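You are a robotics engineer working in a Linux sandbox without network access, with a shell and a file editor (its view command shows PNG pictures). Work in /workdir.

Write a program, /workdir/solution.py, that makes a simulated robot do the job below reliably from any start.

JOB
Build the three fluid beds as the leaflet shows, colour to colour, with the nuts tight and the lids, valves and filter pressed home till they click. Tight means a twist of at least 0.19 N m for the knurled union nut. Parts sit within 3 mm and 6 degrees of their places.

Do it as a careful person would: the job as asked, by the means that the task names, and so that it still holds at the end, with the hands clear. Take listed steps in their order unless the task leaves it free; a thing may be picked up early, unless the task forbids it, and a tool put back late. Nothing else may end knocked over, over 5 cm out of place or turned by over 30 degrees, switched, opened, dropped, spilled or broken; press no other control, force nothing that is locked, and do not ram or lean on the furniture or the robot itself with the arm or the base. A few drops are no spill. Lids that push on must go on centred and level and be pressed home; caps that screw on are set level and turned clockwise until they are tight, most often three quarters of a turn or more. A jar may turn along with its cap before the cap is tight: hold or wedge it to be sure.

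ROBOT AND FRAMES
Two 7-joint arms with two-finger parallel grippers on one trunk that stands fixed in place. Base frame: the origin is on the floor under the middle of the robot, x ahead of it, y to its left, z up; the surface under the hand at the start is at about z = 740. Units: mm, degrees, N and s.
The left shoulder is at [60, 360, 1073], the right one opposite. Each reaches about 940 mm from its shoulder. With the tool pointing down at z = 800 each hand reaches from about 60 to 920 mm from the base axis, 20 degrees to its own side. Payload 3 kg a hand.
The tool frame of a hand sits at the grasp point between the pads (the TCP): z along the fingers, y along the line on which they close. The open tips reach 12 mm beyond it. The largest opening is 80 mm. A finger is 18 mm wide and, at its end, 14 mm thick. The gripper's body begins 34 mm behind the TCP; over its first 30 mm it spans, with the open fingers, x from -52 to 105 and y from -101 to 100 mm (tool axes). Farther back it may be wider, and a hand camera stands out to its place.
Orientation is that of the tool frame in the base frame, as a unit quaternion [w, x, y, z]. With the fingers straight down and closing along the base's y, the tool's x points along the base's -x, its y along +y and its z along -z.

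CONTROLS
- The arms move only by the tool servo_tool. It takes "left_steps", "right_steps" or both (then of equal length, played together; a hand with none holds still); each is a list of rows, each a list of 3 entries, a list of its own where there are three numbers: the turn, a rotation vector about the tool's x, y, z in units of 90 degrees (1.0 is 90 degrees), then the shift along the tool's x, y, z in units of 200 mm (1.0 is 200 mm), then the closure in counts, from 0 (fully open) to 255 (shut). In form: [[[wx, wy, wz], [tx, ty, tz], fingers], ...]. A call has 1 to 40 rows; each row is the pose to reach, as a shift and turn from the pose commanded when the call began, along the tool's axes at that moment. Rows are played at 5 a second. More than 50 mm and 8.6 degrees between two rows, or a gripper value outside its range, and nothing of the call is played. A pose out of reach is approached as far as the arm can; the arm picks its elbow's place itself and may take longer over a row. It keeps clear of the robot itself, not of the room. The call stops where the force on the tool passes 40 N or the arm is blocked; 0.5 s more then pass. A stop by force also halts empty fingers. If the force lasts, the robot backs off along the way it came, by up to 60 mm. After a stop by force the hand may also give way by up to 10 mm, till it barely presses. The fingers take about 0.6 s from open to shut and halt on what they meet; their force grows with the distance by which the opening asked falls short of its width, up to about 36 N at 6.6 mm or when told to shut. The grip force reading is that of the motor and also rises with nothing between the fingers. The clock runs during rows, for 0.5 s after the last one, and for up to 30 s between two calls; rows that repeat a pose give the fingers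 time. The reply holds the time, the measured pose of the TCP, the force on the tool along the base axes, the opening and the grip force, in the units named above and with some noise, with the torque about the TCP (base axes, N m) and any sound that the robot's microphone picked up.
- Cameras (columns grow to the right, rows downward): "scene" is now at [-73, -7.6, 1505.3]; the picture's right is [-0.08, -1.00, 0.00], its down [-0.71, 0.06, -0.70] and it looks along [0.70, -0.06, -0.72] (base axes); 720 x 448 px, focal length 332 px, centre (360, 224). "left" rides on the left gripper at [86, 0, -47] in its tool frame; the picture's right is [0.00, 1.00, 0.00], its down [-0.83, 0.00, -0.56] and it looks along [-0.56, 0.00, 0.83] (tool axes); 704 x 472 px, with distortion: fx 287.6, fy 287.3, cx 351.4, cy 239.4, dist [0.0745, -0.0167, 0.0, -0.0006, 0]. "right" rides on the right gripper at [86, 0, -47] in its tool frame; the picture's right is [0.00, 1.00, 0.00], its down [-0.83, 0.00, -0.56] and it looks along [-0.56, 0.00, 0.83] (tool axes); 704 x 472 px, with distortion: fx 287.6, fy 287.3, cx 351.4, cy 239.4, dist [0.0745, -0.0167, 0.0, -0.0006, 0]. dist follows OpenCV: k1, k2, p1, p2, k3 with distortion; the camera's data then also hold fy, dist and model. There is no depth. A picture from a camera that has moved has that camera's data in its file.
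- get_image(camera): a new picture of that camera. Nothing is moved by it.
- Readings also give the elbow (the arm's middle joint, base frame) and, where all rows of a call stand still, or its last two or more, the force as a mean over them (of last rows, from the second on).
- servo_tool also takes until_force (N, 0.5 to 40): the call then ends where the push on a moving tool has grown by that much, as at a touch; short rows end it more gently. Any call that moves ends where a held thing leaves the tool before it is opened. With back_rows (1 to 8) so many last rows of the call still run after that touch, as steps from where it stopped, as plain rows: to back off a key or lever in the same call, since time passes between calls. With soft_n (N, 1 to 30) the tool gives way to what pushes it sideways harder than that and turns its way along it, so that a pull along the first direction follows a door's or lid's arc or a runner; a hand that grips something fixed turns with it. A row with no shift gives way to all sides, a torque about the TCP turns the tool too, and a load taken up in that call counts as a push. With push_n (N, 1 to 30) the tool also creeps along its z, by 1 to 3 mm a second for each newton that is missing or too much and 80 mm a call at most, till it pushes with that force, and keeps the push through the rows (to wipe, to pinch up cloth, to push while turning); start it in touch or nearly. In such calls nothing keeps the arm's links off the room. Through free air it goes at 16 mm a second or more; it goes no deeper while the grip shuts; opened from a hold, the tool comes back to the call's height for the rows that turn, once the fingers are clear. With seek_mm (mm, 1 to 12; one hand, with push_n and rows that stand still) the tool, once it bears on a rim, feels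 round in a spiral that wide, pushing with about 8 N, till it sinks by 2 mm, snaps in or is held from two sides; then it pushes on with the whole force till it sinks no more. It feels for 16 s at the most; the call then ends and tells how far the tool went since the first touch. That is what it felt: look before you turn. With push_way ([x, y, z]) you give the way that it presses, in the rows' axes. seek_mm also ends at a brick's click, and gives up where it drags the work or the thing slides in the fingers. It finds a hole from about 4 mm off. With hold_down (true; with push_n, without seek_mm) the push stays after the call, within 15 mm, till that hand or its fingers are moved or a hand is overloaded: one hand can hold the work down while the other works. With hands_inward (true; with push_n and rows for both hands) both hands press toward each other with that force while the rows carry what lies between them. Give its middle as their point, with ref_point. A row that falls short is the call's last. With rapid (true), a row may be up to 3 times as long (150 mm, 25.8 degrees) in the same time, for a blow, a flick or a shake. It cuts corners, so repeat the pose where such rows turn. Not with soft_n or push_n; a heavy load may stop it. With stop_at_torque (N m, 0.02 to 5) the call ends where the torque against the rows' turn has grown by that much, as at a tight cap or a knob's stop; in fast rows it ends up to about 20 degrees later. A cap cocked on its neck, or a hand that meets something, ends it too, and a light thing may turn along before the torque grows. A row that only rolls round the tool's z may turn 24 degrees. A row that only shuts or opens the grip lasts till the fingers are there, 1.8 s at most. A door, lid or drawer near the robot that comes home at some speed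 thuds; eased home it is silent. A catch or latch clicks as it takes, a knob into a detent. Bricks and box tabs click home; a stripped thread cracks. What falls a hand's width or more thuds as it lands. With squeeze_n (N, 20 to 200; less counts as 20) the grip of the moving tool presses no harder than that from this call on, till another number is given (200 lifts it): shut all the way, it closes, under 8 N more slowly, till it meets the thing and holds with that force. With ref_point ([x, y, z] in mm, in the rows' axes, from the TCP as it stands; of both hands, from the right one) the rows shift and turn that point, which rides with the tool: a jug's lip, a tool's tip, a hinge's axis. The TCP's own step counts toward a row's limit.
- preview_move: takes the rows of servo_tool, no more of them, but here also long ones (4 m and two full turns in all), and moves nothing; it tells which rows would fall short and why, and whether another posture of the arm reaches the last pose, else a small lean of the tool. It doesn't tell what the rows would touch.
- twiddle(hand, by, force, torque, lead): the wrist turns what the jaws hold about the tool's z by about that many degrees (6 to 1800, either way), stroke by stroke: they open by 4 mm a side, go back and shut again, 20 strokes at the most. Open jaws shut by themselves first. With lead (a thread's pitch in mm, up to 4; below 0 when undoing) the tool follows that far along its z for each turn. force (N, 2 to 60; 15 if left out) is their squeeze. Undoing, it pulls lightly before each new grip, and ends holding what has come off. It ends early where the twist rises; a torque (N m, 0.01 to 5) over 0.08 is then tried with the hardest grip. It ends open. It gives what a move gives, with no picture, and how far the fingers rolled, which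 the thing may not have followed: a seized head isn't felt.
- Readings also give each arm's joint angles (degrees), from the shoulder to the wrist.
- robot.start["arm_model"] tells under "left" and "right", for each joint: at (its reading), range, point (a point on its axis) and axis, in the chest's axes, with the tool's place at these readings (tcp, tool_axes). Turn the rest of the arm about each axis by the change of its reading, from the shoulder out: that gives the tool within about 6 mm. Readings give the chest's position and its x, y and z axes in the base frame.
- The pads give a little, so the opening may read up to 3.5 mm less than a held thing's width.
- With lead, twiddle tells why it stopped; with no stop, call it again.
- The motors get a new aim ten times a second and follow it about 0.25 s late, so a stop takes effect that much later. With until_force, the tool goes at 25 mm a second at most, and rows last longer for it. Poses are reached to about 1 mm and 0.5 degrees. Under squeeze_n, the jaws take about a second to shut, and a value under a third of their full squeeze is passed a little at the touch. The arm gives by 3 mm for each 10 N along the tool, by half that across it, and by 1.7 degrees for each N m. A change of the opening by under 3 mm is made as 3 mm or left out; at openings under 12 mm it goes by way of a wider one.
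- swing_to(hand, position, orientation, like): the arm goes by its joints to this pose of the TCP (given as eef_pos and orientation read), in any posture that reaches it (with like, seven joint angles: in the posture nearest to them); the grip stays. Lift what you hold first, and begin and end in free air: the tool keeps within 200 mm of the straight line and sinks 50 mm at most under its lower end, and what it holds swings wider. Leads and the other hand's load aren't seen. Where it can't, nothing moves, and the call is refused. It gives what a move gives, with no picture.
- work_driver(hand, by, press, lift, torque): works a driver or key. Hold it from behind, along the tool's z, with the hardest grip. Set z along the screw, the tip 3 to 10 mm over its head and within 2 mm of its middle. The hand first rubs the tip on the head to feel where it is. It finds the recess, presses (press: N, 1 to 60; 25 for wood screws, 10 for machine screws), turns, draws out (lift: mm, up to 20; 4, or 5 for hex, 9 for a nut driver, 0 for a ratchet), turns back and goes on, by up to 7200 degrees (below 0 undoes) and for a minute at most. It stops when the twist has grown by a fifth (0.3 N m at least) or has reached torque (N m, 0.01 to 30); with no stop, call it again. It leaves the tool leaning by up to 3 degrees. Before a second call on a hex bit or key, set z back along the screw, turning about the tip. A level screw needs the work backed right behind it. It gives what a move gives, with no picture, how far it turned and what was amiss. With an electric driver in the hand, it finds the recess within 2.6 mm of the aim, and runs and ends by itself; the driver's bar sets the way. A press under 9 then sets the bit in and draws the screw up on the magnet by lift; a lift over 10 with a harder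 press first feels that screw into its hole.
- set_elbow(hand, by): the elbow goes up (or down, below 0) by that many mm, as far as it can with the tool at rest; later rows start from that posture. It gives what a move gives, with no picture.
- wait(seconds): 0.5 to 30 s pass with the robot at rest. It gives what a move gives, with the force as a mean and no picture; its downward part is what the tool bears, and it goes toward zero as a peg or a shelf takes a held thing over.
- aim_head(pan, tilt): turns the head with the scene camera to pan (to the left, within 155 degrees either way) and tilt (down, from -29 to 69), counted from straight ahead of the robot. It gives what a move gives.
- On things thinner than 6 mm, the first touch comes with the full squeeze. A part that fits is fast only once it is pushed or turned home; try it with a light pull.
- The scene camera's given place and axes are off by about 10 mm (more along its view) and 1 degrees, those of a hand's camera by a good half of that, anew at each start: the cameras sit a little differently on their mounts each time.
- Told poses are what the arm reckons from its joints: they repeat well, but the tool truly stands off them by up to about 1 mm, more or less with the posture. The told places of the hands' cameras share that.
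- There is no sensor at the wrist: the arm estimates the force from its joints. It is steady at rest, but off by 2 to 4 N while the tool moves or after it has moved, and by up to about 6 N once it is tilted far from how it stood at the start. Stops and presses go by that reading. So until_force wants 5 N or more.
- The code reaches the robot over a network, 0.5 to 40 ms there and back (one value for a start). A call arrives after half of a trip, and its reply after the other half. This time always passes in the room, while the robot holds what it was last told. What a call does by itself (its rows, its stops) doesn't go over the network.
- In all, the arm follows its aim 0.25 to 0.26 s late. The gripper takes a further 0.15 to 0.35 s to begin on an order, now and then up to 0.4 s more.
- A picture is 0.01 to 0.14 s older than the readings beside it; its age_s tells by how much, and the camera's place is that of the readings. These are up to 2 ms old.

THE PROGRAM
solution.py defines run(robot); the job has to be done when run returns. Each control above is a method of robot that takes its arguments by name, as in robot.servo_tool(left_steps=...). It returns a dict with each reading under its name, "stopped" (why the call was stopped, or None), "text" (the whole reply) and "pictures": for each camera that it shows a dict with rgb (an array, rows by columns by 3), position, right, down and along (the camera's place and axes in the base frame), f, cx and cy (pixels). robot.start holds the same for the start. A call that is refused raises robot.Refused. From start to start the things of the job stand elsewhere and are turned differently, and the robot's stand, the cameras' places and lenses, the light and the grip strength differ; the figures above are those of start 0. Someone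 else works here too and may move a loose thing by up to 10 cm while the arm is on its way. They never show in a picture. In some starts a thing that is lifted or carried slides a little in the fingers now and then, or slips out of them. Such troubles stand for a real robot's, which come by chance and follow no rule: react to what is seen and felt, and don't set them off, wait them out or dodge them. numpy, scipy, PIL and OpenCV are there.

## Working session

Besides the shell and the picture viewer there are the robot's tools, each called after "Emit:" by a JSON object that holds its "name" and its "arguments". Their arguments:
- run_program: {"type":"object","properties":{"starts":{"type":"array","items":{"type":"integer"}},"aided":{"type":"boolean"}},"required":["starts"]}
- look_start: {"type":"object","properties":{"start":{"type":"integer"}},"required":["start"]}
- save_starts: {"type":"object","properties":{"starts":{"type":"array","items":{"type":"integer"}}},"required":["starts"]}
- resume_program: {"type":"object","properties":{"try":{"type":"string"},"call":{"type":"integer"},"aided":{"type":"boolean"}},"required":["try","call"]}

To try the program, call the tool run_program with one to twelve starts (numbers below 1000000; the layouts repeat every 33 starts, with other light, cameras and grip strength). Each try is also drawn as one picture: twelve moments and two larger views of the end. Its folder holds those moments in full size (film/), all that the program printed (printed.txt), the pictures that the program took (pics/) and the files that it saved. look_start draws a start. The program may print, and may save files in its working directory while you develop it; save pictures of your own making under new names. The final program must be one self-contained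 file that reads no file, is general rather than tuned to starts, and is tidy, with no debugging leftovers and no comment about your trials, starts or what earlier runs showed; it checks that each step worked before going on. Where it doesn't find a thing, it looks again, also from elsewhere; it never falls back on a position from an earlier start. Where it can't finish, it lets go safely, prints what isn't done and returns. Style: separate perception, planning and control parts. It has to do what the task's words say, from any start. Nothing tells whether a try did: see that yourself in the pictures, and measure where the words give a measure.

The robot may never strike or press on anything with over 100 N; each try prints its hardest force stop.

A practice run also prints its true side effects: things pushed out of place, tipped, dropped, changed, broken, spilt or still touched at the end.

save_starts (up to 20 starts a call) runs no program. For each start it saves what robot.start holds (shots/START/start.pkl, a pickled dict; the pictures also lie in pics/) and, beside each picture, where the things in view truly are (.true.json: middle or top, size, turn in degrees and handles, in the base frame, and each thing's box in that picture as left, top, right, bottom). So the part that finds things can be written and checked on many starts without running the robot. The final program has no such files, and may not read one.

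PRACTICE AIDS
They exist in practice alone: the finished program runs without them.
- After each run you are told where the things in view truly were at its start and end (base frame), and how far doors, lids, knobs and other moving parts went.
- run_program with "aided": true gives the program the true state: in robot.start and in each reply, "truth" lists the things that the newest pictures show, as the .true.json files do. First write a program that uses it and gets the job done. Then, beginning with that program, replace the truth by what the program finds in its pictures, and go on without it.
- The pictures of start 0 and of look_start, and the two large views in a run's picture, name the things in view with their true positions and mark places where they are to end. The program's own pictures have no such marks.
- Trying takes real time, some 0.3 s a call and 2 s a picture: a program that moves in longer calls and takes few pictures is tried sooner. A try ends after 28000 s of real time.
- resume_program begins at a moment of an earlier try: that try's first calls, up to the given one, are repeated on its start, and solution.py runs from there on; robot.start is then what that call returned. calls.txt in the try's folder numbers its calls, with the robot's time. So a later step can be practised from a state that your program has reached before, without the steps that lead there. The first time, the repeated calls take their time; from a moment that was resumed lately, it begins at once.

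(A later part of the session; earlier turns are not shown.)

```bash
cd /workdir; grep -n -i -E "truth|debug|pickle|open\(|start [0-9]|\brun [0-9]|trial|TODO|print\(" solution.py; sed -n 1,40p solution.py; for n in 135 13 22; do echo == $n; grep -E "TROUBLE|SPOIL|RESET|stop" runs/043_start$n/log.txt | cut -c1-150 | head -30; done
```

```text
2497:                print(f"Trying again: {trouble}.")
2530:        print("The three fluid beds are built.")
2532:        print(f"Stopped: {trouble}. Not done: {job.left_to_do()}.")
"""Builds the three fluid beds of the leaflet with a two-armed robot.

The file has five parts: the kit's measures, perception (pictures to poses), planning (reach,
clearance, grasps, free spots), control (arm and jaws) and the job itself.
Units are mm, degrees and N; poses are in the base frame unless a name says otherwise.
"""
import re
from collections import Counter
from contextlib import suppress
from copy import copy
from dataclasses import dataclass, field, replace
from functools import lru_cache, partial
from itertools import permutations, product

import cv2
import numpy as np
from scipy.ndimage import binary_opening, distance_transform_edt, gaussian_filter1d, maximum_filter
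from scipy.spatial.transform import Rotation

# ======================================================================================
# The kit
# ======================================================================================

TABLE_Z = 740.0
BED_COLOURS = ("purple", "green", "orange")

# Manifold frame: origin on the plate's top under the middle socket, x away from the labels.
PLATE_X, PLATE_Y, PLATE_HEIGHT = (-84.2, 40.2), (-179.8, 140.0), 28.0
SOCKET_Y = (95.0, 0.0, -95.0)
SOCKET_HEIGHT, COLLAR_RADIUS = 23.4, 35.9
VALVE_HOLES = [np.array([-64.0, y, 0.0]) for y in SOCKET_Y]
FILTER_HOLE = np.array([-34.0, -158.0, 0.0])
HOLES = [(hole, 4.6) for hole in VALVE_HOLES] + [(FILTER_HOLE, 6.1)]

# The wooden valve rack; its frame lies in the middle of its top.
RACK_X, RACK_Y, RACK_HEIGHT = (-26.5, 26.5), (-103.0, 103.0), 18.0
RACK_HOLE_Y = (77.5, 27.5, -22.5, -77.5)

# Every part is a stack of hollow cylinders along its axis, which points up when it is fitted:
# (from, to, inner radius, outer radius, colour). "own" stands for the colour of its bed.
== 135
  68     83  SPOIL purple lid [590.7 196.2 746.8] t0 h-80
  90    151    TROUBLE the purple lid is no longer where it was
  90    151  SPOIL green lid [752.4  49.8 746.5] t0 h148
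  90    151  SPOIL orange lid [807.  395.4 746.9] t1 h28
 125    232  SPOILT orange lid [ 445.1 -235.8  747.7] t0 h0
 125    232  SPOIL nut [ 533.9 -247.7  749.8] t1 h-139
 165    323  SPOILT nut [387.9  44.5 749.9] t0 h0
 165    323  SPOIL nut [ 767.6 -342.1  749.4] t1 h-152
 211    433  SPOILT nut [486.2 224.1 749.8] t0 h0
 389    761       . servo r 6 until_f [626.1  80.  841.1] F [ 0.1 -1.   1.2] Mz 0.03 w 39.4 q [34 46  4 85 -4 50 40] STOP stopped in row 6 (right hand
 433    820       . servo r 6 until_f [ 626.1 -110.   841.2] F [ 0.7 -0.4  1.8] Mz -0.15 w 39.8 q [ 19  31   5 112  -5  37  27] STOP stopped in row 6 
 448    841     TROUBLE the nut can't be taken as planned
 459    874        . servo l 8 [486.3 223.8 866.9] F [-1.7 -2.3 -0.9] Mz 0.11 w 35.0 q [  9  29   9 110  -2  88   4] STOP stopped in row 4 (left hand)
 468    900       TROUBLE the nut is no longer where it was
 500    967     TROUBLE the nut can't be taken as planned
 584   1123        . servo r 13 [496.7 -92.2 808.5] F [-1.6  1.9  0.9] Mz -0.16 w 33.4 q [ 48  23 -15 134  15  24 -25] STOP stopped in row 5 (right ha
 585   1124      TROUBLE the right arm was stopped: stopped in row 5 (right hand): the held thing left the tool; the commanded pose is now the measure
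 637   1220      . servo r 7 stop_at [609.9  90.4 796.3] F [0.3 8.2 0.1] Mz -0.15 w 56.3 q [ 92  72 -55  92   3  34  93] 
 640   1227      . servo r 7 stop_at [610.1  90.3 796.9] F [2.8 8.3 0.6] Mz -0.14 w 55.9 q [ 92  73 -56  92   4  35  93] 
 643   1234      . servo r 7 stop_at [610.4  90.1 796.5] F [2.  8.2 1.3] Mz -0.11 w 55.7 q [ 93  74 -56  92   6  34  92] 
 646   1240      . servo r 7 stop_at [610.   90.5 796.6] F [0.1 8.4 3. ] Mz -0.16 w 57.0 q [ 93  74 -57  92   7  35  91] 
 649   1248      . servo r 7 stop_at [610.1  90.3 796.7] F [ 4.   9.6 -1.7] Mz -0.24 w 55.7 q [ 94  75 -57  92   8  34  90] 
 652   1255      . servo r 7 stop_at [610.   90.2 796.5] F [1.3 7.6 1.2] Mz -0.2 w 55.7 q [ 94  75 -58  92  10  35  90] 
 655   1262      . servo r 7 stop_at [610.2  90.3 796.7] F [1.5 4.9 2. ] Mz -0.07 w 56.5 q [ 94  76 -58  92  11  35  89] 
 658   1269      . servo r 7 stop_at [610.   90.3 797. ] F [-1.6  6.7  0.6] Mz -0.05 w 55.2 q [ 95  76 -59  92  12  35  88] 
 661   1275      . servo r 7 stop_at [609.8  90.5 797.1] F [-0.6  9.8  1.5] Mz -0.35 w 56.3 q [ 95  77 -60  92  14  36  87] 
 664   1282      . servo r 7 stop_at [610.1  90.3 797. ] F [1.  8.4 0.7] Mz -0.16 w 55.9 q [ 95  78 -60  92  15  35  87] 
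 667   1288      . servo r 7 stop_at [610.2  90.1 796.6] F [2.5 6.6 1.9] Mz -0.03 w 55.7 q [ 96  78 -60  92  16  36  86] 
 670   1295      . servo r 7 stop_at [609.3  91.1 796.5] F [-2.   7.2  2. ] Mz -0.12 w 56.1 q [ 96  79 -61  92  17  36  85] 
 673   1302      . servo r 7 stop_at [610.1  90.5 796.8] F [3.8 9.5 0.9] Mz -0.35 w 55.4 q [ 96  79 -61  92  18  36  84] 
== 13
  68     82  SPOIL purple lid [751.9  65.  747.3] t0 h82
 104    178  SPOILT purple lid [ 386.  -215.9  748.3] t0 h0
 104    178  SPOIL green lid [466.4 113.3 747.2] t0 h173
 145    277  SPOILT green lid [445.3 204.4 747.6] t0 h0
 145    277  SPOIL orange lid [720.9 172.2 747.2] t0 h84
 183    355  SPOILT orange lid [345.6 -56.3 748.2] t0 h0
 183    355  SPOIL nut [ 436.7 -116.7  749.6] t0 h-166
 226    439  SPOILT nut [407.   24.4 749.6] t0 h0
 226    439  SPOIL nut [ 450.2 -312.   749.5] t0 h38
 269    529  SPOILT nut [346.2 204.7 749.6] t0 h0
 461    868       . servo r 6 until_f [ 626.8 -110.5  841.5] F [0.3 0.5 0.1] Mz 0.01 w 39.4 q [ 20  31   4 111  -3  38  26] STOP stopped in row 6 (rig
 468    878     TROUBLE the nut can't be taken as planned
 534   1016     TROUBLE the nut can't be taken as planned
 623   1183      . servo r 7 stop_at [609.5  90.8 796.4] F [ 3.2  4.9 -0.2] Mz 0.24 w 55.4 q [ 91  72 -55  92   2  35  94] 
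 626   1190      . servo r 7 stop_at [609.7  90.7 796.8] F [2.9 3.7 1.5] Mz 0.23 w 55.4 q [ 92  72 -55  92   4  34  93] 
 629   1197      . servo r 7 stop_at [610.1  90.3 797.6] F [4.8 3.3 1.3] Mz 0.17 w 56.6 q [ 92  73 -56  92   5  35  92] 
 632   1204      . servo r 7 stop_at [610.3  90.1 797. ] F [5.3 4.2 2.5] Mz 0.13 w 55.4 q [ 93  74 -56  92   6  35  91] 
 635   1210      . servo r 7 stop_at [609.7  90.3 796.8] F [2.9 4.2 0.9] Mz 0.22 w 55.8 q [ 93  74 -57  92   8  35  91] 
 638   1218      . servo r 7 stop_at [609.2  90.8 797.6] F [ 4.5  7.  -0.5] Mz 0.11 w 55.4 q [ 94  75 -58  92   9  35  90] 
 641   1225      . servo r 7 stop_at [610.1  90.4 797.5] F [4.8 5.  2.2] Mz 0.24 w 55.0 q [ 94  75 -58  92  10  35  89] 
 644   1232      . servo r 7 stop_at [609.5  90.6 797.3] F [1.3 4.9 1.7] Mz 0.17 w 56.2 q [ 94  76 -58  92  12  35  88] 
 647   1238      . servo r 7 stop_at [609.8  90.5 797.7] F [2.8 4.4 2.2] Mz 0.24 w 55.4 q [ 95  77 -59  92  13  35  88] 
 650   1246      . servo r 7 stop_at [610.   90.4 796.2] F [4.6 5.2 0.1] Mz 0.22 w 55.4 q [ 95  77 -60  92  14  35  87] 
 653   1253      . servo r 7 stop_at [610.2  90.2 797.1] F [3.4 3.7 2.3] Mz 0.0 w 56.9 q [ 95  78 -60  92  15  35  86] 
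 656   1260      . servo r 7 stop_at [610.1  90.3 797.2] F [2.2 3.5 1. ] Mz 0.13 w 55.4 q [ 96  78 -60  92  17  36  86] 
 659   1267      . servo r 7 stop_at [610.4  90.2 797.3] F [6.  3.7 1.3] Mz 0.29 w 55.8 q [ 96  79 -61  92  18  36  85] 
 662   1274      . servo r 7 stop_at [608.9  91.3 797.7] F [4.  4.5 0.8] Mz 0.39 w 55.4 q [ 96  79 -61  92  19  36  84] 
 665   1281      . servo r 7 stop_at [609.9  90.5 797.6] F [4.5 3.9 1.3] Mz 0.31 w 55.4 q [ 96  80 -62  92  20  36  84] 
 668   1288      . servo r 7 stop_at [609.8  90.2 797.5] F [2.4 4.  3.3] Mz -0.11 w 56.6 q [ 97  80 -62  92  21  36  83] 
 671   1295      . servo r 7 stop_at [609.7  90.7 797. ] F [3.4 4.5 1.7] Mz 0.26 w 55.4 q [ 97  81 -63  92  22  37  82] 
== 22
  68     82  SPOIL purple lid [760.  144.5 746.9] t0 h-43
  90    166    TROUBLE the purple lid is no longer where it was
  90    166  SPOIL green lid [767.6 269.1 746.7] t1 h23
 115    218    TROUBLE the green lid is no longer where it was
 115    218  SPOIL orange lid [551.7 -24.8 747.7] t6 h-141
 153    312   TROUBLE there is no free way for the left hand
 159    328  SPOIL nut [ 518.  -136.9  749.7] t0 h-163
 197    410  SPOILT nut [476.2 -84.6 750. ] t0 h0
 197    410  SPOIL nut [ 419.9 -301.2  749.5] t0 h79
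 230    481  SPOILT nut [396.3 135.5 749.6] t0 h0
 230    481  RESET green lid [466.4  86.9 748.5] t0 h0
 439    848       . servo r 6 until_f [676.9 -59.5 841.3] F [-1.1 -1.2  1.1] Mz -0.04 w 39.8 q [27 40 -1 94  1 45 26] STOP stopped in row 6 (right han
 453    867     TROUBLE the nut can't be taken as planned
 514    996     TROUBLE the nut can't be taken as planned
 617   1188      . servo l 6 stop_at [661.3 139.1 799.6] F [ 1.1 -0.8  3.2] Mz 0.09 w 55.8 q [  9  41   6 123 -23 -22   4] 
 620   1194      . servo l 6 stop_at [661.4 139.1 799.7] F [ 1.3 -0.9  2.5] Mz 0.03 w 56.9 q [  9  41   6 124 -22 -22   3] 
 623   1200      . servo l 6 stop_at [661.4 139.  799. ] F [ 2.4 -1.9  2.8] Mz -0.14 w 55.8 q [  8  42   7 124 -22 -22   2] 
 626   1207      . servo l 6 stop_at [661.4 138.9 799.7] F [ 0.8 -1.4  3.3] Mz -0.06 w 56.9 q [  8  41   7 124 -20 -22   2] 
 629   1213      . servo l 6 stop_at [661.  139.1 799.4] F [ 1.1 -2.1  3.1] Mz -0.17 w 55.8 q [  7  41   8 124 -20 -22   1] 
 632   1219      . servo l 6 stop_at [661.3 139.2 799.5] F [ 0.5 -1.7  2.8] Mz -0.2 w 56.6 q [  7  41   8 124 -19 -22   0] 
 635   1225      . servo l 6 stop_at [661.2 139.4 799.8] F [ 0.6 -1.5  2.4] Mz -0.16 w 56.2 q [  7  41   9 124 -19 -22  -1] 
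 638   1231      . servo l 6 stop_at [661.  139.3 800. ] F [-2.3 -0.8  4.2] Mz -0.08 w 55.8 q [  7  41   9 124 -18 -22  -1] 
 641   1236      . servo l 6 stop_at [661.4 139.2 799.7] F [ 2.  -0.2  2.1] Mz -0.15 w 56.9 q [  6  42   9 124 -18 -22  -2] 
 644   1242      . servo l 6 stop_at [661.7 138.6 799.4] F [ 1.6 -1.   3.5] Mz -0.25 w 56.2 q [  6  41   9 124 -17 -22  -3] 
 647   1248      . servo l 6 stop_at [661.6 139.  799.7] F [ 2.1 -1.8  2.5] Mz -0.25 w 56.9 q [  6  42  10 124 -17 -22  -3] 
 650   1253      . servo l 6 stop_at [661.3 139.1 799.6] F [1.7 0.6 2.3] Mz -0.11 w 55.8 q [  6  42  10 124 -16 -22  -4] 
 653   1259      . servo l 6 stop_at [661.1 139.3 799.4] F [ 0.6 -1.3  4.4] Mz -0.06 w 56.6 q [  6  41  10 124 -15 -22  -4] 
 656   1265      . servo l 6 stop_at [661.  139.4 799.8] F [1.5 1.1 3.1] Mz -0.13 w 56.2 q [  5  41  11 124 -15 -22  -5] 
 659   1272      . servo l 6 stop_at [660.1 139.7 799.5] F [-4.1  1.2  2.4] Mz -0.1 w 55.4 q [  5  41  11 124 -15 -22  -5] 
 662   1278      . servo l 6 stop_at [661.4 139.4 799.4] F [ 0.6 -1.4  3.9] Mz -0.05 w 56.9 q [  5  42  11 124 -15 -22  -5] 
```

Emit:
{"name": "run_program", "arguments": {"starts": [142,144,145,146,148,149]}}

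```text
start 142: the program ran to its end; ended at 2377 s after 1425 calls; force stops 0; side effects: none; picture: runs/044_start142/film.png
truly, at the start (base frame, mm): porous disc middle [544.0, 380.0, 745.0], turned 24.0 degrees; sealing ring middle [715.0, 59.0, 744.0], turned -36.0 degrees; powder tube middle [516.0, -141.0, 771.0], turned 139.0 degrees; porous disc middle [779.0, 163.0, 745.0], turned -12.0 degrees; sealing ring middle [488.0, -9.0, 744.0], turned -71.0 degrees; powder tube middle [626.0, -423.0, 771.0], turned -35.0 degrees; porous disc middle [540.0, 204.0, 745.0], turned -120.0 degrees; sealing ring middle [787.0, 326.0, 744.0], turned 168.0 degrees; powder tube middle [937.0, -318.0, 771.0], turned 108.0 degrees; knurled union nut middle [764.0, -306.0, 749.0], turned 1.0 degrees; dust lid middle [509.0, 93.0, 747.0], turned 178.0 degrees; needle valve middle [899.0, 237.0, 748.0], turned 49.0 degrees; knurled union nut middle [606.0, -248.0, 749.0], turned 21.0 degrees; dust lid middle [694.0, -17.0, 747.0], turned 95.0 degrees; needle valve middle [674.0, 144.0, 748.0], turned -83.0 degrees; knurled union nut middle [852.0, -320.0, 749.0], turned 128.0 degrees
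truly, at the end (base frame, mm): powder tube middle [627.0, 79.0, 820.0], turned 94.0 degrees; powder tube middle [627.0, -16.0, 820.0], turned -49.0 degrees; powder tube middle [627.0, -110.0, 820.0], turned -12.0 degrees; knurled union nut middle [627.0, -15.0, 792.0], turned 16.0 degrees; dust lid middle [627.0, 79.0, 847.0], turned -168.0 degrees; needle valve middle [563.0, -15.0, 777.0], turned -162.0 degrees; knurled union nut middle [627.0, 80.0, 792.0], turned 21.0 degrees; dust lid middle [627.0, -16.0, 847.0], turned -130.0 degrees; needle valve middle [563.0, 80.0, 777.0], turned -169.0 degrees; knurled union nut middle [627.0, -110.0, 792.0], turned 144.0 degrees; dust lid middle [627.0, -110.0, 847.0], turned 158.0 degrees; needle valve middle [563.0, -110.0, 777.0], turned -166.0 degrees; air filter middle [593.0, -173.0, 787.0], turned -110.0 degrees
The three fluid beds are built.

start 144: the program ran to its end; ended at 2402 s after 1420 calls; force stops 0; side effects: none; picture: runs/044_start144/film.png
truly, at the start (base frame, mm): porous disc middle [576.0, 501.0, 745.0], turned 84.0 degrees; sealing ring middle [452.0, 248.0, 744.0], turned -168.0 degrees; powder tube middle [653.0, -202.0, 771.0], turned -84.0 degrees; porous disc middle [633.0, 359.0, 745.0], turned 5.0 degrees; sealing ring middle [744.0, 347.0, 744.0], turned 41.0 degrees; powder tube middle [871.0, -229.0, 771.0], turned 56.0 degrees; porous disc middle [741.0, 441.0, 745.0], turned 132.0 degrees; sealing ring middle [805.0, 248.0, 744.0], turned -177.0 degrees; powder tube middle [425.0, -186.0, 771.0], turned 144.0 degrees; knurled union nut middle [524.0, -191.0, 749.0], turned 16.0 degrees; dust lid middle [515.0, 29.0, 747.0], turned -35.0 degrees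; needle valve middle [741.0, -214.0, 748.0], turned 128.0 degrees; knurled union nut middle [507.0, -76.0, 749.0], turned -118.0 degrees; dust lid middle [722.0, 209.0, 747.0], turned 170.0 degrees; needle valve middle [527.0, 240.0, 748.0], turned 106.0 degrees; knurled union nut middle [733.0, -336.0, 749.0], turned 141.0 degrees
truly, at the end (base frame, mm): powder tube middle [628.0, 180.0, 820.0], turned -115.0 degrees; powder tube middle [627.0, 85.0, 820.0], turned -33.0 degrees; powder tube middle [627.0, -10.0, 820.0], turned 99.0 degrees; knurled union nut middle [627.0, 85.0, 792.0], turned 17.0 degrees; dust lid middle [628.0, 180.0, 847.0], turned -19.0 degrees; needle valve middle [563.0, -10.0, 777.0], turned 166.0 degrees; knurled union nut middle [627.0, 180.0, 792.0], turned -133.0 degrees; dust lid middle [627.0, 85.0, 847.0], turned -160.0 degrees; needle valve middle [563.0, 180.0, 777.0], turned 166.0 degrees; knurled union nut middle [627.0, -10.0, 792.0], turned 174.0 degrees; dust lid middle [627.0, -10.0, 847.0], turned 58.0 degrees; needle valve middle [563.0, 85.0, 777.0], turned 124.0 degrees; air filter middle [593.0, -73.0, 787.0], turned 145.0 degrees
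Trying again: the left arm was stopped: stopped in row 8 (left hand): the held thing left the tool; the commanded pose is now the measured one.
Trying again: the fingers missed the nut.
Trying again: the right arm was stopped: stopped in row 15 (right hand): the held thing left the tool; the commanded pose is now the measured one.
The three fluid beds are built.

start 145: the program ran to its end; ended at 2105 s after 1250 calls; force stops 0; side effects: none; picture: runs/044_start145/film.png
truly, at the start (base frame, mm): porous disc middle [384.0, 113.0, 745.0], turned 97.0 degrees; sealing ring middle [597.0, 282.0, 744.0], turned -28.0 degrees; powder tube middle [632.0, -275.0, 771.0], turned -167.0 degrees; porous disc middle [644.0, 367.0, 745.0], turned 170.0 degrees; sealing ring middle [530.0, 375.0, 744.0], turned -117.0 degrees; powder tube middle [721.0, -368.0, 771.0], turned 126.0 degrees; porous disc middle [737.0, 280.0, 745.0], turned 171.0 degrees; sealing ring middle [827.0, 203.0, 744.0], turned 150.0 degrees; powder tube middle [648.0, -460.0, 771.0], turned 71.0 degrees; knurled union nut middle [451.0, -311.0, 749.0], turned -162.0 degrees; dust lid middle [753.0, 65.0, 747.0], turned -9.0 degrees; needle valve middle [544.0, 348.0, 748.0], turned 109.0 degrees; knurled union nut middle [438.0, -116.0, 749.0], turned 20.0 degrees; dust lid middle [467.0, 113.0, 747.0], turned 30.0 degrees; needle valve middle [580.0, 180.0, 748.0], turned 149.0 degrees; knurled union nut middle [717.0, -278.0, 749.0], turned -106.0 degrees
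truly, at the end (base frame, mm): powder tube middle [626.0, 80.0, 820.0], turned 164.0 degrees; powder tube middle [626.0, -15.0, 820.0], turned 111.0 degrees; powder tube middle [627.0, -110.0, 820.0], turned 57.0 degrees; knurled union nut middle [627.0, -110.0, 792.0], turned -146.0 degrees; dust lid middle [626.0, 80.0, 847.0], turned 37.0 degrees; needle valve middle [563.0, -15.0, 777.0], turned -100.0 degrees; knurled union nut middle [627.0, 80.0, 792.0], turned 7.0 degrees; dust lid middle [626.0, -15.0, 847.0], turned 90.0 degrees; needle valve middle [563.0, 80.0, 777.0], turned 169.0 degrees; knurled union nut middle [627.0, -15.0, 792.0], turned -91.0 degrees; dust lid middle [627.0, -110.0, 847.0], turned -172.0 degrees; needle valve middle [564.0, -110.0, 777.0], turned -179.0 degrees; air filter middle [593.0, -173.0, 787.0], turned -80.0 degrees
The three fluid beds are built.

start 146: the program ran to its end; ended at 2657 s after 1522 calls; force stops 3, the hardest at 40 N; side effects: none; picture: runs/044_start146/film.png
truly, at the start (base frame, mm): porous disc middle [673.0, 283.0, 745.0], turned 85.0 degrees; sealing ring middle [701.0, 180.0, 744.0], turned -150.0 degrees; powder tube middle [490.0, -261.0, 771.0], turned 28.0 degrees; porous disc middle [478.0, 259.0, 745.0], turned 166.0 degrees; sealing ring middle [464.0, 338.0, 744.0], turned -102.0 degrees; powder tube middle [712.0, -268.0, 771.0], turned -84.0 degrees; porous disc middle [896.0, 333.0, 745.0], turned -98.0 degrees; sealing ring middle [637.0, 372.0, 744.0], turned 120.0 degrees; powder tube middle [786.0, -258.0, 771.0], turned 153.0 degrees; knurled union nut middle [516.0, -388.0, 749.0], turned 178.0 degrees; dust lid middle [913.0, 234.0, 747.0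], turned 160.0 degrees; needle valve middle [682.0, -122.0, 748.0], turned -116.0 degrees; knurled union nut middle [477.0, -120.0, 749.0], turned 56.0 degrees; dust lid middle [393.0, 103.0, 747.0], turned -179.0 degrees; needle valve middle [629.0, 167.0, 748.0], turned -84.0 degrees; knurled union nut middle [573.0, -283.0, 749.0], turned 97.0 degrees
truly, at the end (base frame, mm): powder tube middle [626.0, 80.0, 820.0], turned -1.0 degrees; powder tube middle [627.0, -15.0, 820.0], turned -145.0 degrees; powder tube middle [626.0, -110.0, 820.0], turned 124.0 degrees; knurled union nut middle [627.0, -110.0, 792.0], turned -148.0 degrees; dust lid middle [626.0, 80.0, 847.0], turned 133.0 degrees; needle valve middle [563.0, -15.0, 777.0], turned 166.0 degrees; knurled union nut middle [627.0, 80.0, 792.0], turned 12.0 degrees; dust lid middle [627.0, -15.0, 847.0], turned -119.0 degrees; needle valve middle [563.0, 80.0, 777.0], turned 166.0 degrees; knurled union nut middle [627.0, -15.0, 792.0], turned 113.0 degrees; dust lid middle [626.0, -110.0, 847.0], turned 61.0 degrees; needle valve middle [564.0, -110.0, 777.0], turned 166.0 degrees; air filter middle [593.0, -173.0, 787.0], turned 146.0 degrees
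Trying again: the right arm was stopped: stopped in row 1 (right hand): the force on the tool passed its limit at 40 N (the readings are from after the stop); the commanded pose is now the measured one.
Trying again: the right arm was stopped: stopped in row 6 (right hand): the held thing left the tool; the commanded pose is now the measured one.
Trying again: the green tube had to be pushed along.
Trying again: the nut has slid in the fingers.
Trying again: a nut is not yet down and tight.
Trying again: there is no free way for the left hand.
The three fluid beds are built.

start 148: the program ran to its end; ended at 2292 s after 1327 calls; force stops 0; side effects: none; picture: runs/044_start148/film.png
truly, at the start (base frame, mm): porous disc middle [692.0, 336.0, 745.0], turned 12.0 degrees; sealing ring middle [487.0, 44.0, 744.0], turned -142.0 degrees; powder tube middle [632.0, -294.0, 771.0], turned -137.0 degrees; porous disc middle [807.0, 192.0, 745.0], turned -116.0 degrees; sealing ring middle [578.0, 223.0, 744.0], turned -178.0 degrees; powder tube middle [623.0, -411.0, 771.0], turned -143.0 degrees; porous disc middle [722.0, 261.0, 745.0], turned 14.0 degrees; sealing ring middle [469.0, 136.0, 744.0], turned 43.0 degrees; powder tube middle [517.0, -400.0, 771.0], turned 78.0 degrees; knurled union nut middle [737.0, -351.0, 749.0], turned -6.0 degrees; dust lid middle [704.0, 60.0, 747.0], turned 23.0 degrees; needle valve middle [639.0, 263.0, 748.0], turned 62.0 degrees; knurled union nut middle [742.0, -260.0, 749.0], turned 174.0 degrees; dust lid middle [674.0, 153.0, 747.0], turned 109.0 degrees; needle valve middle [718.0, -178.0, 748.0], turned -101.0 degrees; knurled union nut middle [469.0, -228.0, 749.0], turned -9.0 degrees
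truly, at the end (base frame, mm): powder tube middle [627.0, 80.0, 820.0], turned -168.0 degrees; powder tube middle [627.0, -14.0, 820.0], turned 48.0 degrees; powder tube middle [627.0, -109.0, 820.0], turned 43.0 degrees; knurled union nut middle [627.0, -110.0, 792.0], turned 24.0 degrees; dust lid middle [627.0, 80.0, 847.0], turned 9.0 degrees; needle valve middle [562.0, 80.0, 777.0], turned 103.0 degrees; knurled union nut middle [627.0, -15.0, 792.0], turned -171.0 degrees; dust lid middle [627.0, -14.0, 847.0], turned -172.0 degrees; needle valve middle [563.0, -110.0, 777.0], turned -164.0 degrees; knurled union nut middle [627.0, 80.0, 792.0], turned -8.0 degrees; dust lid middle [627.0, -109.0, 847.0], turned -170.0 degrees; needle valve middle [563.0, -15.0, 777.0], turned -57.0 degrees; air filter middle [593.0, -173.0, 787.0], turned -80.0 degrees
Trying again: the right arm was stopped: stopped in row 10 (right hand): the held thing left the tool; the commanded pose is now the measured one.
Trying again: the right arm was stopped: stopped in row 11 (right hand): the held thing left the tool; the commanded pose is now the measured one.
Trying again: the fingers missed the nut.
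Trying again: the fingers missed the valve.
Trying again: the fingers missed the valve.
The three fluid beds are built.

start 149: the program ran to its end; ended at 2172 s after 1287 calls; force stops 0; side effects: none; picture: runs/044_start149/film.png
truly, at the start (base frame, mm): porous disc middle [767.0, 222.0, 745.0], turned 98.0 degrees; sealing ring middle [418.0, 97.0, 744.0], turned -7.0 degrees; powder tube middle [604.0, -410.0, 771.0], turned -88.0 degrees; porous disc middle [726.0, 105.0, 745.0], turned 84.0 degrees; sealing ring middle [685.0, 217.0, 744.0], turned 29.0 degrees; powder tube middle [706.0, -389.0, 771.0], turned -119.0 degrees; porous disc middle [726.0, 312.0, 745.0], turned 2.0 degrees; sealing ring middle [409.0, 243.0, 744.0], turned -36.0 degrees; powder tube middle [490.0, -382.0, 771.0], turned 95.0 degrees; knurled union nut middle [396.0, -251.0, 749.0], turned 178.0 degrees; dust lid middle [460.0, -73.0, 747.0], turned -64.0 degrees; needle valve middle [587.0, 165.0, 748.0], turned 132.0 degrees; knurled union nut middle [846.0, -307.0, 749.0], turned 64.0 degrees; dust lid middle [558.0, 347.0, 747.0], turned 157.0 degrees; needle valve middle [708.0, -111.0, 748.0], turned 163.0 degrees; knurled union nut middle [703.0, -256.0, 749.0], turned 85.0 degrees
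truly, at the end (base frame, mm): powder tube middle [627.0, 80.0, 820.0], turned -102.0 degrees; powder tube middle [626.0, -14.0, 820.0], turned -134.0 degrees; powder tube middle [627.0, -110.0, 820.0], turned 80.0 degrees; knurled union nut middle [627.0, 80.0, 792.0], turned -151.0 degrees; dust lid middle [627.0, 80.0, 847.0], turned -124.0 degrees; needle valve middle [563.0, 80.0, 777.0], turned 146.0 degrees; knurled union nut middle [627.0, -110.0, 792.0], turned 82.0 degrees; dust lid middle [626.0, -14.0, 847.0], turned 172.0 degrees; needle valve middle [563.0, -15.0, 777.0], turned -150.0 degrees; knurled union nut middle [627.0, -15.0, 792.0], turned 102.0 degrees; dust lid middle [627.0, -110.0, 847.0], turned -165.0 degrees; needle valve middle [563.0, -110.0, 777.0], turned -157.0 degrees; air filter middle [593.0, -173.0, 787.0], turned -110.0 degrees
Trying again: the disc is no longer where it was.
Trying again: the left arm was stopped: stopped in row 15 (left hand): the held thing left the tool; the commanded pose is now the measured one.
Trying again: the right arm was stopped: stopped in row 14 (right hand): the held thing left the tool; the commanded pose is now the measured one.
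The three fluid beds are built.
```

```bash
cd /workdir; cp solution.py dev/bak/final_run044.py; cp -r dev/src dev/bak/src_run044; ls runs/044_start146 runs/044_start146/film; ls runs/044_start146/pics | wc -l; head -5 runs/044_start146/calls.txt; grep -n -i -E "limit|force on" runs/044_start146/calls.txt | head; cat dev/mont.py | head -30
```

```text
runs/044_start146:
calls.txt
film
film.png
pics
printed.txt
solution.py

runs/044_start146/film:
00_0s.png
01_45s.png
02_149s.png
03_232s.png
04_361s.png
05_609s.png
06_931s.png
07_1149s.png
08_1417s.png
09_1743s.png
10_2265s.png
11_2657s.png
288
1 0.8 s servo_tool
2 1.5 s servo_tool
3 2.4 s swing_to
4 4.3 s swing_to
5 5.0 s servo_tool
import sys
from PIL import Image
# usage: mont.py out cols scale rot180 files...
out,cols,sc,r=sys.argv[1],int(sys.argv[2]),float(sys.argv[3]),int(sys.argv[4])
ims=[]
for f in sys.argv[5:]:
    crop=None
    if ':' in f: f,c=f.split(':'); crop=tuple(map(int,c.split(',')))
    im=Image.open(f).convert('RGB')
    if crop: im=im.crop(crop)
    if r: im=im.rotate(180)
    ims.append(im.resize((int(im.width*sc),int(im.height*sc)),Image.LANCZOS))
w=max(i.width for i in ims);h=max(i.height for i in ims)
W=Image.new('RGB',(w*cols,h*((len(ims)+cols-1)//cols)))
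for k,i in enumerate(ims): W.paste(i,(k%cols*w,k//cols*h))
W.save(out)
```

View /workdir/runs/044_start146/film.png

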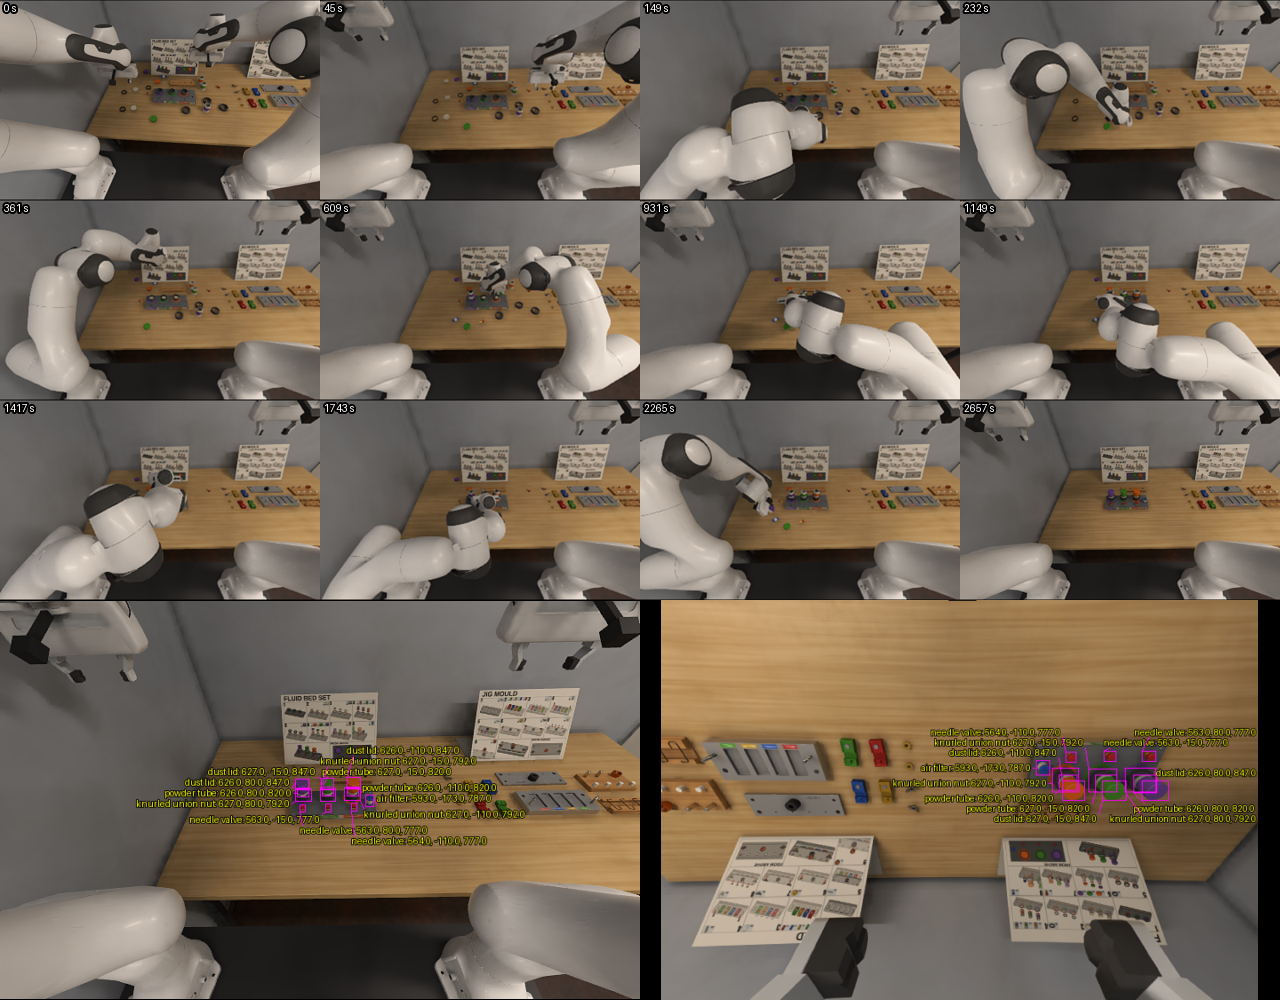

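```bash
cd /workdir; python - <<'E'
import json,glob,numpy as np
calls={int(l.split()[0]):(float(l.split()[1]),l.split()[3]) for l in open('runs/044_start146/calls.txt') if l[0].isdigit()}
fs=sorted(glob.glob('runs/044_start146/pics/*.json'),key=lambda f:int(f.split('/')[-1].split('_')[0]))
print(len(fs)); print(json.load(open(fs[5])))
for f in fs:
    d=json.load(open(f)); n=f.split('/')[-1]
    print(n,np.round(d['position']),end=' | ')
E
cat dev/src/h_arm.py
```

```text
144
{'position': [577.6, -15.4, 966.2], 'right': [0.5813, 0.8136, -0.0111], 'down': [0.771, -0.5464, 0.3271], 'along': [0.2601, -0.1987, -0.9449], 'f': 287.6, 'cx': 351.4, 'cy': 239.4, 'fy': 287.3, 'dist': [0.0745, -0.0167, 0.0, -0.0006, 0], 'model': 'radial', 'age_s': 0.026}
000_left.json [ 372.  275. 1072.] | 000_scene.json [ -77.    7. 1499.] | 000_right.json [ 568. -209. 1054.] | 012_scene.json [ -74.   -0. 1503.] | 018_right.json [ 581.  -50. 1027.] | 020_right.json [578. -15. 966.] | 022_right.json [470. -31. 934.] | 025_right.json [581. -50. 956.] | 027_right.json [ 607. -121.  980.] | 029_right.json [662. -95. 979.] | 032_right.json [ 446. -179. 1039.] | 034_right.json [ 646. -175. 1038.] | 036_right.json [ 709. -173. 1024.] | 039_right.json [ 713. -413. 1025.] | 041_right.json [ 629. -416. 1039.] | 043_right.json [ 450. -418. 1040.] | 054_left.json [ 581.  -51. 1027.] | 057_left.json [571. -51. 966.] | 059_left.json [465. -36. 934.] | 061_left.json [576. -17. 956.] | 064_left.json [602.  54. 980.] | 066_left.json [657.  28. 980.] | 069_left.json [ 443.   43. 1041.] | 071_left.json [ 617.   44. 1037.] | 073_left.json [ 682.   44. 1016.] | 076_left.json [ 707.  295. 1026.] | 078_left.json [ 623.  294. 1040.] | 080_left.json [ 443.  294. 1041.] | 084_left.json [906. 330. 935.] | 090_left.json [801.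 358. 799.] | 104_left.json [665. 287. 935.] | 107_left.json [599. 325. 850.] | 116_left.json [542.  80. 880.] | 129_left.json [576. 104. 915.] | 131_left.json [471. 262. 935.] | 135_left.json [406. 301. 851.] | 142_left.json [542. -16. 880.] | 152_left.json [575.   9. 915.] | 154_left.json [423.  14. 936.] | 157_left.json [385.  79. 851.] | 164_left.json [ 542. -111.  881.] | 174_left.json [575. -87. 915.] | 176_left.json [631. 375. 934.] | 179_left.json [575. 430. 849.] | 187_left.json [542.  98. 879.] | 195_left.json [576. 103. 924.] | 197_left.json [457. 340. 934.] | 200_left.json [389. 378. 850.] | 211_left.json [543.   3. 880.] | 219_left.json [575.   8. 924.] | 221_left.json [694. 176. 934.] | 224_left.json [638. 237. 850.] | 233_left.json [542. -92. 879.] | 241_left.json [575. -86. 924.] | 244_left.json [ 857.   56. 1051.] | 248_left.json [742.  50. 799.] | 262_left.json [ 693. -128.  936.] | 266_left.json [ 605. -108.  848.] | 285_right.json [ 410. -306.  940.] | 288_right.json [ 416. -304.  884.] | 296_right.json [541.  78. 913.] | 306_right.json [538.  38. 934.] | 308_right.json [538. 121. 933.] | 310_right.json [529.  80. 933.] | 322_right.json [ 633. -313.  939.] | 325_right.json [ 638. -309.  884.] | 334_right.json [ 706. -154. 1001.] | 337_right.json [ 664. -303.  954.] | 339_right.json [593. -78. 954.] | 341_right.json [ 685. -156. 1001.] | 343_right.json [ 647. -296.  954.] | 345_right.json [576. -70. 954.] | 354_right.json [ 686. -256. 1001.] | 356_right.json [ 648. -396.  954.] | 358_right.json [ 576. -171.  954.] | 361_right.json [ 697. -341.  928.] | 364_right.json [ 699. -272.  911.] | 381_right.json [ 448. -324.  939.] | 384_right.json [ 386. -298.  884.] | 394_right.json [542. -17. 913.] | 401_right.json [539. -57. 933.] | 403_right.json [ 711. -304.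  938.] | 407_right.json [ 711. -302.  883.] | 414_right.json [ 544. -112.  913.] | 423_right.json [ 540. -152.  933.] | 425_right.json [ 473. -130.  938.] | 428_right.json [ 417. -182.  856.] | 435_right.json [566.  19. 945.] | 443_right.json [ 422. -161.  939.] | 446_right.json [ 368. -217.  856.] | 453_right.json [566.  19. 945.] | 463_right.json [537.  39. 914.] | 465_right.json [538. 122. 913.] | 467_right.json [528.  81. 913.] | 482_right.json [537.  39. 914.] | 484_right.json [537. 122. 914.] | 486_right.json [527.  80. 914.] | 488_right.json [ 566. -290.  939.] | 491_right.json [ 498. -327.  856.] | 498_right.json [567. -76. 945.] | 506_right.json [539. -57. 914.] | 508_right.json [ 506. -394.  938.] | 511_right.json [ 433. -411.  855.] | 518_right.json [ 569. -172.  944.] | 528_right.json [ 540. -152.  914.] | 672_right.json [537.  39. 904.] | 756_right.json [537.  38. 905.] | 1150_left.json [539.  26. 906.] | 1325_left.json [539. -70. 907.] | 1327_left.json [804. 305. 948.] | 1330_left.json [831. 288. 802.] | 1355_left.json [520. 228. 938.] | 1358_left.json [455. 266. 853.] | 1365_left.json [542.  78. 942.] | 1379_left.json [538. 120. 962.] | 1381_left.json [388. 109. 937.] | 1384_left.json [351. 175. 853.] | 1391_left.json [541. -16. 941.] | 1406_left.json [538.  24. 962.] | 1408_left.json [784. 115. 937.] | 1411_left.json [715. 169. 854.] | 1418_left.json [ 542. -111.  942.] | 1431_left.json [539. -70. 962.] | 1434_left.json [621. 165. 938.] | 1437_left.json [621. 263. 848.] | 1449_left.json [380. 109. 939.] | 1452_left.json [382. 110. 898.] | 1458_left.json [459.  78. 812.] | 1473_left.json [475. 122. 892.] | 1475_left.json [429.  15. 940.] | 1478_left.json [431.  14. 899.] | 1484_left.json [459. -16. 812.] | 1499_left.json [475.  26. 892.] | 1508_right.json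 [ 736. -406.  936.] | 1512_right.json [ 655. -451.  848.] | 1526_right.json [ 421. -161.  938.] | 1529_right.json [ 420. -161.  897.] | 1536_right.json [ 461. -114.  811.] | 1549_right.json [ 476. -153.  891.] | 1551_right.json [477. -70. 890.] | 1560_left.json [444. 193. 944.] | 1563_left.json [439. 201. 897.] | 1572_left.json [ 495. -174.  802.] | 1586_left.json [ 501. -208.  901.] | # ======================================================================================
# Control
# ======================================================================================

class Arm:
    """One arm with its jaws and camera."""

    def __init__(self, robot, side):
        self.robot, self.side = robot, side
        self.reach = Reach(robot.start, side)
        self.mount = np.zeros(6)
        self.clicked = False
        self._take(robot.start)
        self._aim_at_reading()
        self.opening = self.width

    @property
    def pose(self):
        return self.position, self.rotation

    @property
    def holding(self):
        return self.opening == 0 and self.width > 3

    def _take(self, reply):
        w, x, y, z = reply[self.side + "_orientation"]
        self.position = np.array(reply[self.side + "_eef_pos"], float)
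        self.rotation = Rotation.from_quat([x, y, z, w]).as_matrix()
        self.force = np.array(reply[self.side + "_contact_force"], float)
        self.moment = np.array(reply[self.side + "_moment"], float)
        self.joints = np.array(reply[self.side + "_joint angles"], float)
        self.width = float(reply[self.side + "_width"])
        self.clicked |= bool(re.search(r"heard:.*(snap|click)", reply["text"]))

    def _aim_at_reading(self):
        self.aim, self.aim_rotation = self.position.copy(), self.rotation.copy()

    def _play(self, rows, **options):
        """Plays rows of (position, rotation, opening) in one call; gives why it stopped, or None."""
        steps = [[(Rotation.from_matrix(self.aim_rotation.T @ rotation).as_rotvec() / (np.pi / 2)).tolist(),
                  (self.aim_rotation.T @ (position - self.aim) / 200).tolist(),
                  int(np.clip(round(255 * (1 - opening / 80)), 0, 255))] for position, rotation, opening in rows]
        try:
            reply = self.robot.servo_tool(**{self.side + "_steps": steps}, **options)
        except self.robot.Refused as refusal:
            raise Trouble(f"a move was refused: {refusal}") from refusal
        self._take(reply)
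        self.aim, self.aim_rotation, self.opening = rows[-1]
        stopped = reply["stopped"] or ("out of reach" if "out of reach" in reply["text"] else None)
        if stopped or np.linalg.norm(self.position - self.aim) > 3 + 0.6 * np.linalg.norm(self.force):
            self._aim_at_reading()
        return stopped

    def follow(self, waypoints, pace=35.0, rest=0, **options):
        """Goes straight from waypoint to waypoint, `pace` mm a row; gives why it stopped, or None."""
        poses = self.reach.through([(self.aim, self.aim_rotation), *waypoints], pace, 8.0)
        rows = [(*pose, self.opening) for pose in poses + poses[-1:] * rest]
        while rows:
            count = 1
            while count < min(40, len(rows)) and np.trace(self.aim_rotation.T @ rows[count][1]) > -0.9:
                count += 1
            stopped = self._play(rows[:count], **options)
            if stopped:
                return stopped
            rows = rows[count:]
        return None

    def travel(self, waypoints, **options):
        """A move that is expected to meet nothing."""
        stopped = self.follow(waypoints, **options)
        if stopped:
            raise Trouble(f"the {self.side} arm was stopped: {stopped}")

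    def shift(self, by, **options):
        self.travel([(self.aim + by, self.aim_rotation)], **options)

    def settle(self, position, rotation, tolerance=(0.35, 0.35, 1.5)):
        """Goes to a pose and corrects what the arm's friction leaves over."""
        for gain in (1.0, 0.6, 0.6):
            error = position - self.position
            twist = Rotation.from_matrix(rotation @ self.rotation.T).as_rotvec()
            if np.all(np.abs(error) < tolerance) and np.degrees(np.linalg.norm(twist)) < 0.7:
                return
            self.travel([(self.aim + gain * error, Rotation.from_rotvec(gain * twist).as_matrix() @ self.aim_rotation)],
                        pace=12.0, rest=2)

    def lower(self, z, pace=3.0, force=7.0):
        """Goes straight down to z or to a touch; tells how far above z it ended."""
        goal = self.aim + (z - self.position[2]) * UP
        self.follow([(goal, self.aim_rotation)], pace=pace, rest=1, until_force=force)
        return self.position[2] - z

    def descend(self, z, pace=5.0):
        """Goes down where the way should be free; tells whether it was. Only a touch that is felt twice counts."""
        return any(self.lower(z, pace) < 2.5 for _ in range(2))

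    def lift(self, by):
        """Goes straight up with what is held; tells whether it came along freely."""
        return not self.follow([(self.aim + by * UP, self.aim_rotation)], pace=10.0, until_force=32)

    def press(self, force, lowest):
        """Bears straight down harder and harder, till the force (less after a click) or a height is reached."""
        start = self.position
        for _ in range(16):
            missing = force * (0.7 if self.clicked else 1) - self.force[2]
            step = at_height(0.8 * (start - self.position), -np.clip(missing / 4, 1.5, 4))
            if missing < 0 or self.position[2] < lowest or self.follow([(self.aim + step, self.aim_rotation)], 2.0, 1):
                break
        self.relax()

    def relax(self):
        """Takes a downward push off without moving the tool much."""
        if self.force[2] > 5 and self.aim[2] < self.position[2]:
            self.follow([(at_height(self.aim, self.position[2]), self.aim_rotation)], pace=5.0)

    def jaws(self, opening, then=()):
        """Sets the opening, and then goes through any poses that are given."""
        if abs(opening - self.opening) > 0.5 or then:
            here = self.aim, self.aim_rotation
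            self._play([(*pose, min(opening, 80.0)) for pose in [here] + (list(then) or [here])])

    def shut(self, squeeze=200):
        self._play([(self.aim, self.aim_rotation, 0.0)] * 2, squeeze_n=squeeze)

    def twist(self, arc, axis_point, limit):
        """Turns what is gripped clockwise along an arc, up to a torque; gives the torque about the upright axis."""
        def torque():
            return (self.moment + np.cross(self.position - axis_point, self.force) / 1000)[2]

        before, width = torque(), self.width
        stopped = self._play([(*pose, self.opening) for pose in arc], stop_at_torque=limit)
        if stopped and not re.search("torque|left the tool", stopped):
            raise Trouble(f"the {self.side} arm was stopped: {stopped}")
        return limit if stopped or self.width < width - 6 else min(torque() - before, limit)

    def take_posture(self, position, rotation):
        """Goes by the joints to a pose in free air, with the elbow well placed; if that is refused, it stays."""
        x, y, z, w = Rotation.from_matrix(rotation).as_quat().tolist()
        with suppress(self.robot.Refused):
            reply = self.robot.swing_to(hand=self.side, position=position.tolist(), orientation=[w, x, y, z],
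                                        like=self.reach.posture(position, rotation)[0].tolist())
            self._take(reply)
            self._aim_at_reading()
            if reply["stopped"]:
                raise Trouble(f"the {self.side} arm was stopped: {reply['stopped']}")

    def look(self):
        picture = self.robot.get_image(camera=self.side)["pictures"][self.side]
        return View(picture, self.mount, (*self.pose, self.width))
```

```bash
cd /workdir; P=runs/044_start146/pics; python dev/mont.py /tmp/m.png 3 0.62 1 $P/322_right.png $P/325_right.png $P/334_right.png $P/341_right.png $P/354_right.png $P/364_right.png; awk '$1>=305 && $1<=345' runs/044_start146/calls.txt | tr '\n' ';'
```

```text
305 597.9 s get_image;306 603.9 s servo_tool;307 606.1 s servo_tool;308 609.0 s servo_tool;309 613.5 s servo_tool;310 614.8 s servo_tool;311 616.9 s servo_tool;312 618.5 s servo_tool;313 618.5 s get_image;314 621.6 s servo_tool;315 621.6 s get_image;316 625.6 s servo_tool;317 625.6 s get_image;318 641.1 s servo_tool;319 641.1 s get_image;320 643.3 s servo_tool;321 645.8 s servo_tool;322 645.8 s get_image;323 647.2 s servo_tool;324 650.1 s servo_tool;325 651.3 s servo_tool;326 652.4 s servo_tool;327 653.9 s servo_tool;328 655.6 s servo_tool;329 659.3 s servo_tool;330 661.9 s servo_tool;331 663.2 s servo_tool;332 664.8 s servo_tool;333 666.8 s servo_tool;334 667.5 s servo_tool;335 672.3 s swing_to;336 675.4 s servo_tool;337 676.9 s servo_tool;338 676.9 s get_image;339 679.0 s servo_tool;340 681.3 s servo_tool;341 681.3 s get_image;342 682.6 s servo_tool;343 685.4 s servo_tool;344 686.5 s servo_tool;345 687.6 s servo_tool;
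```

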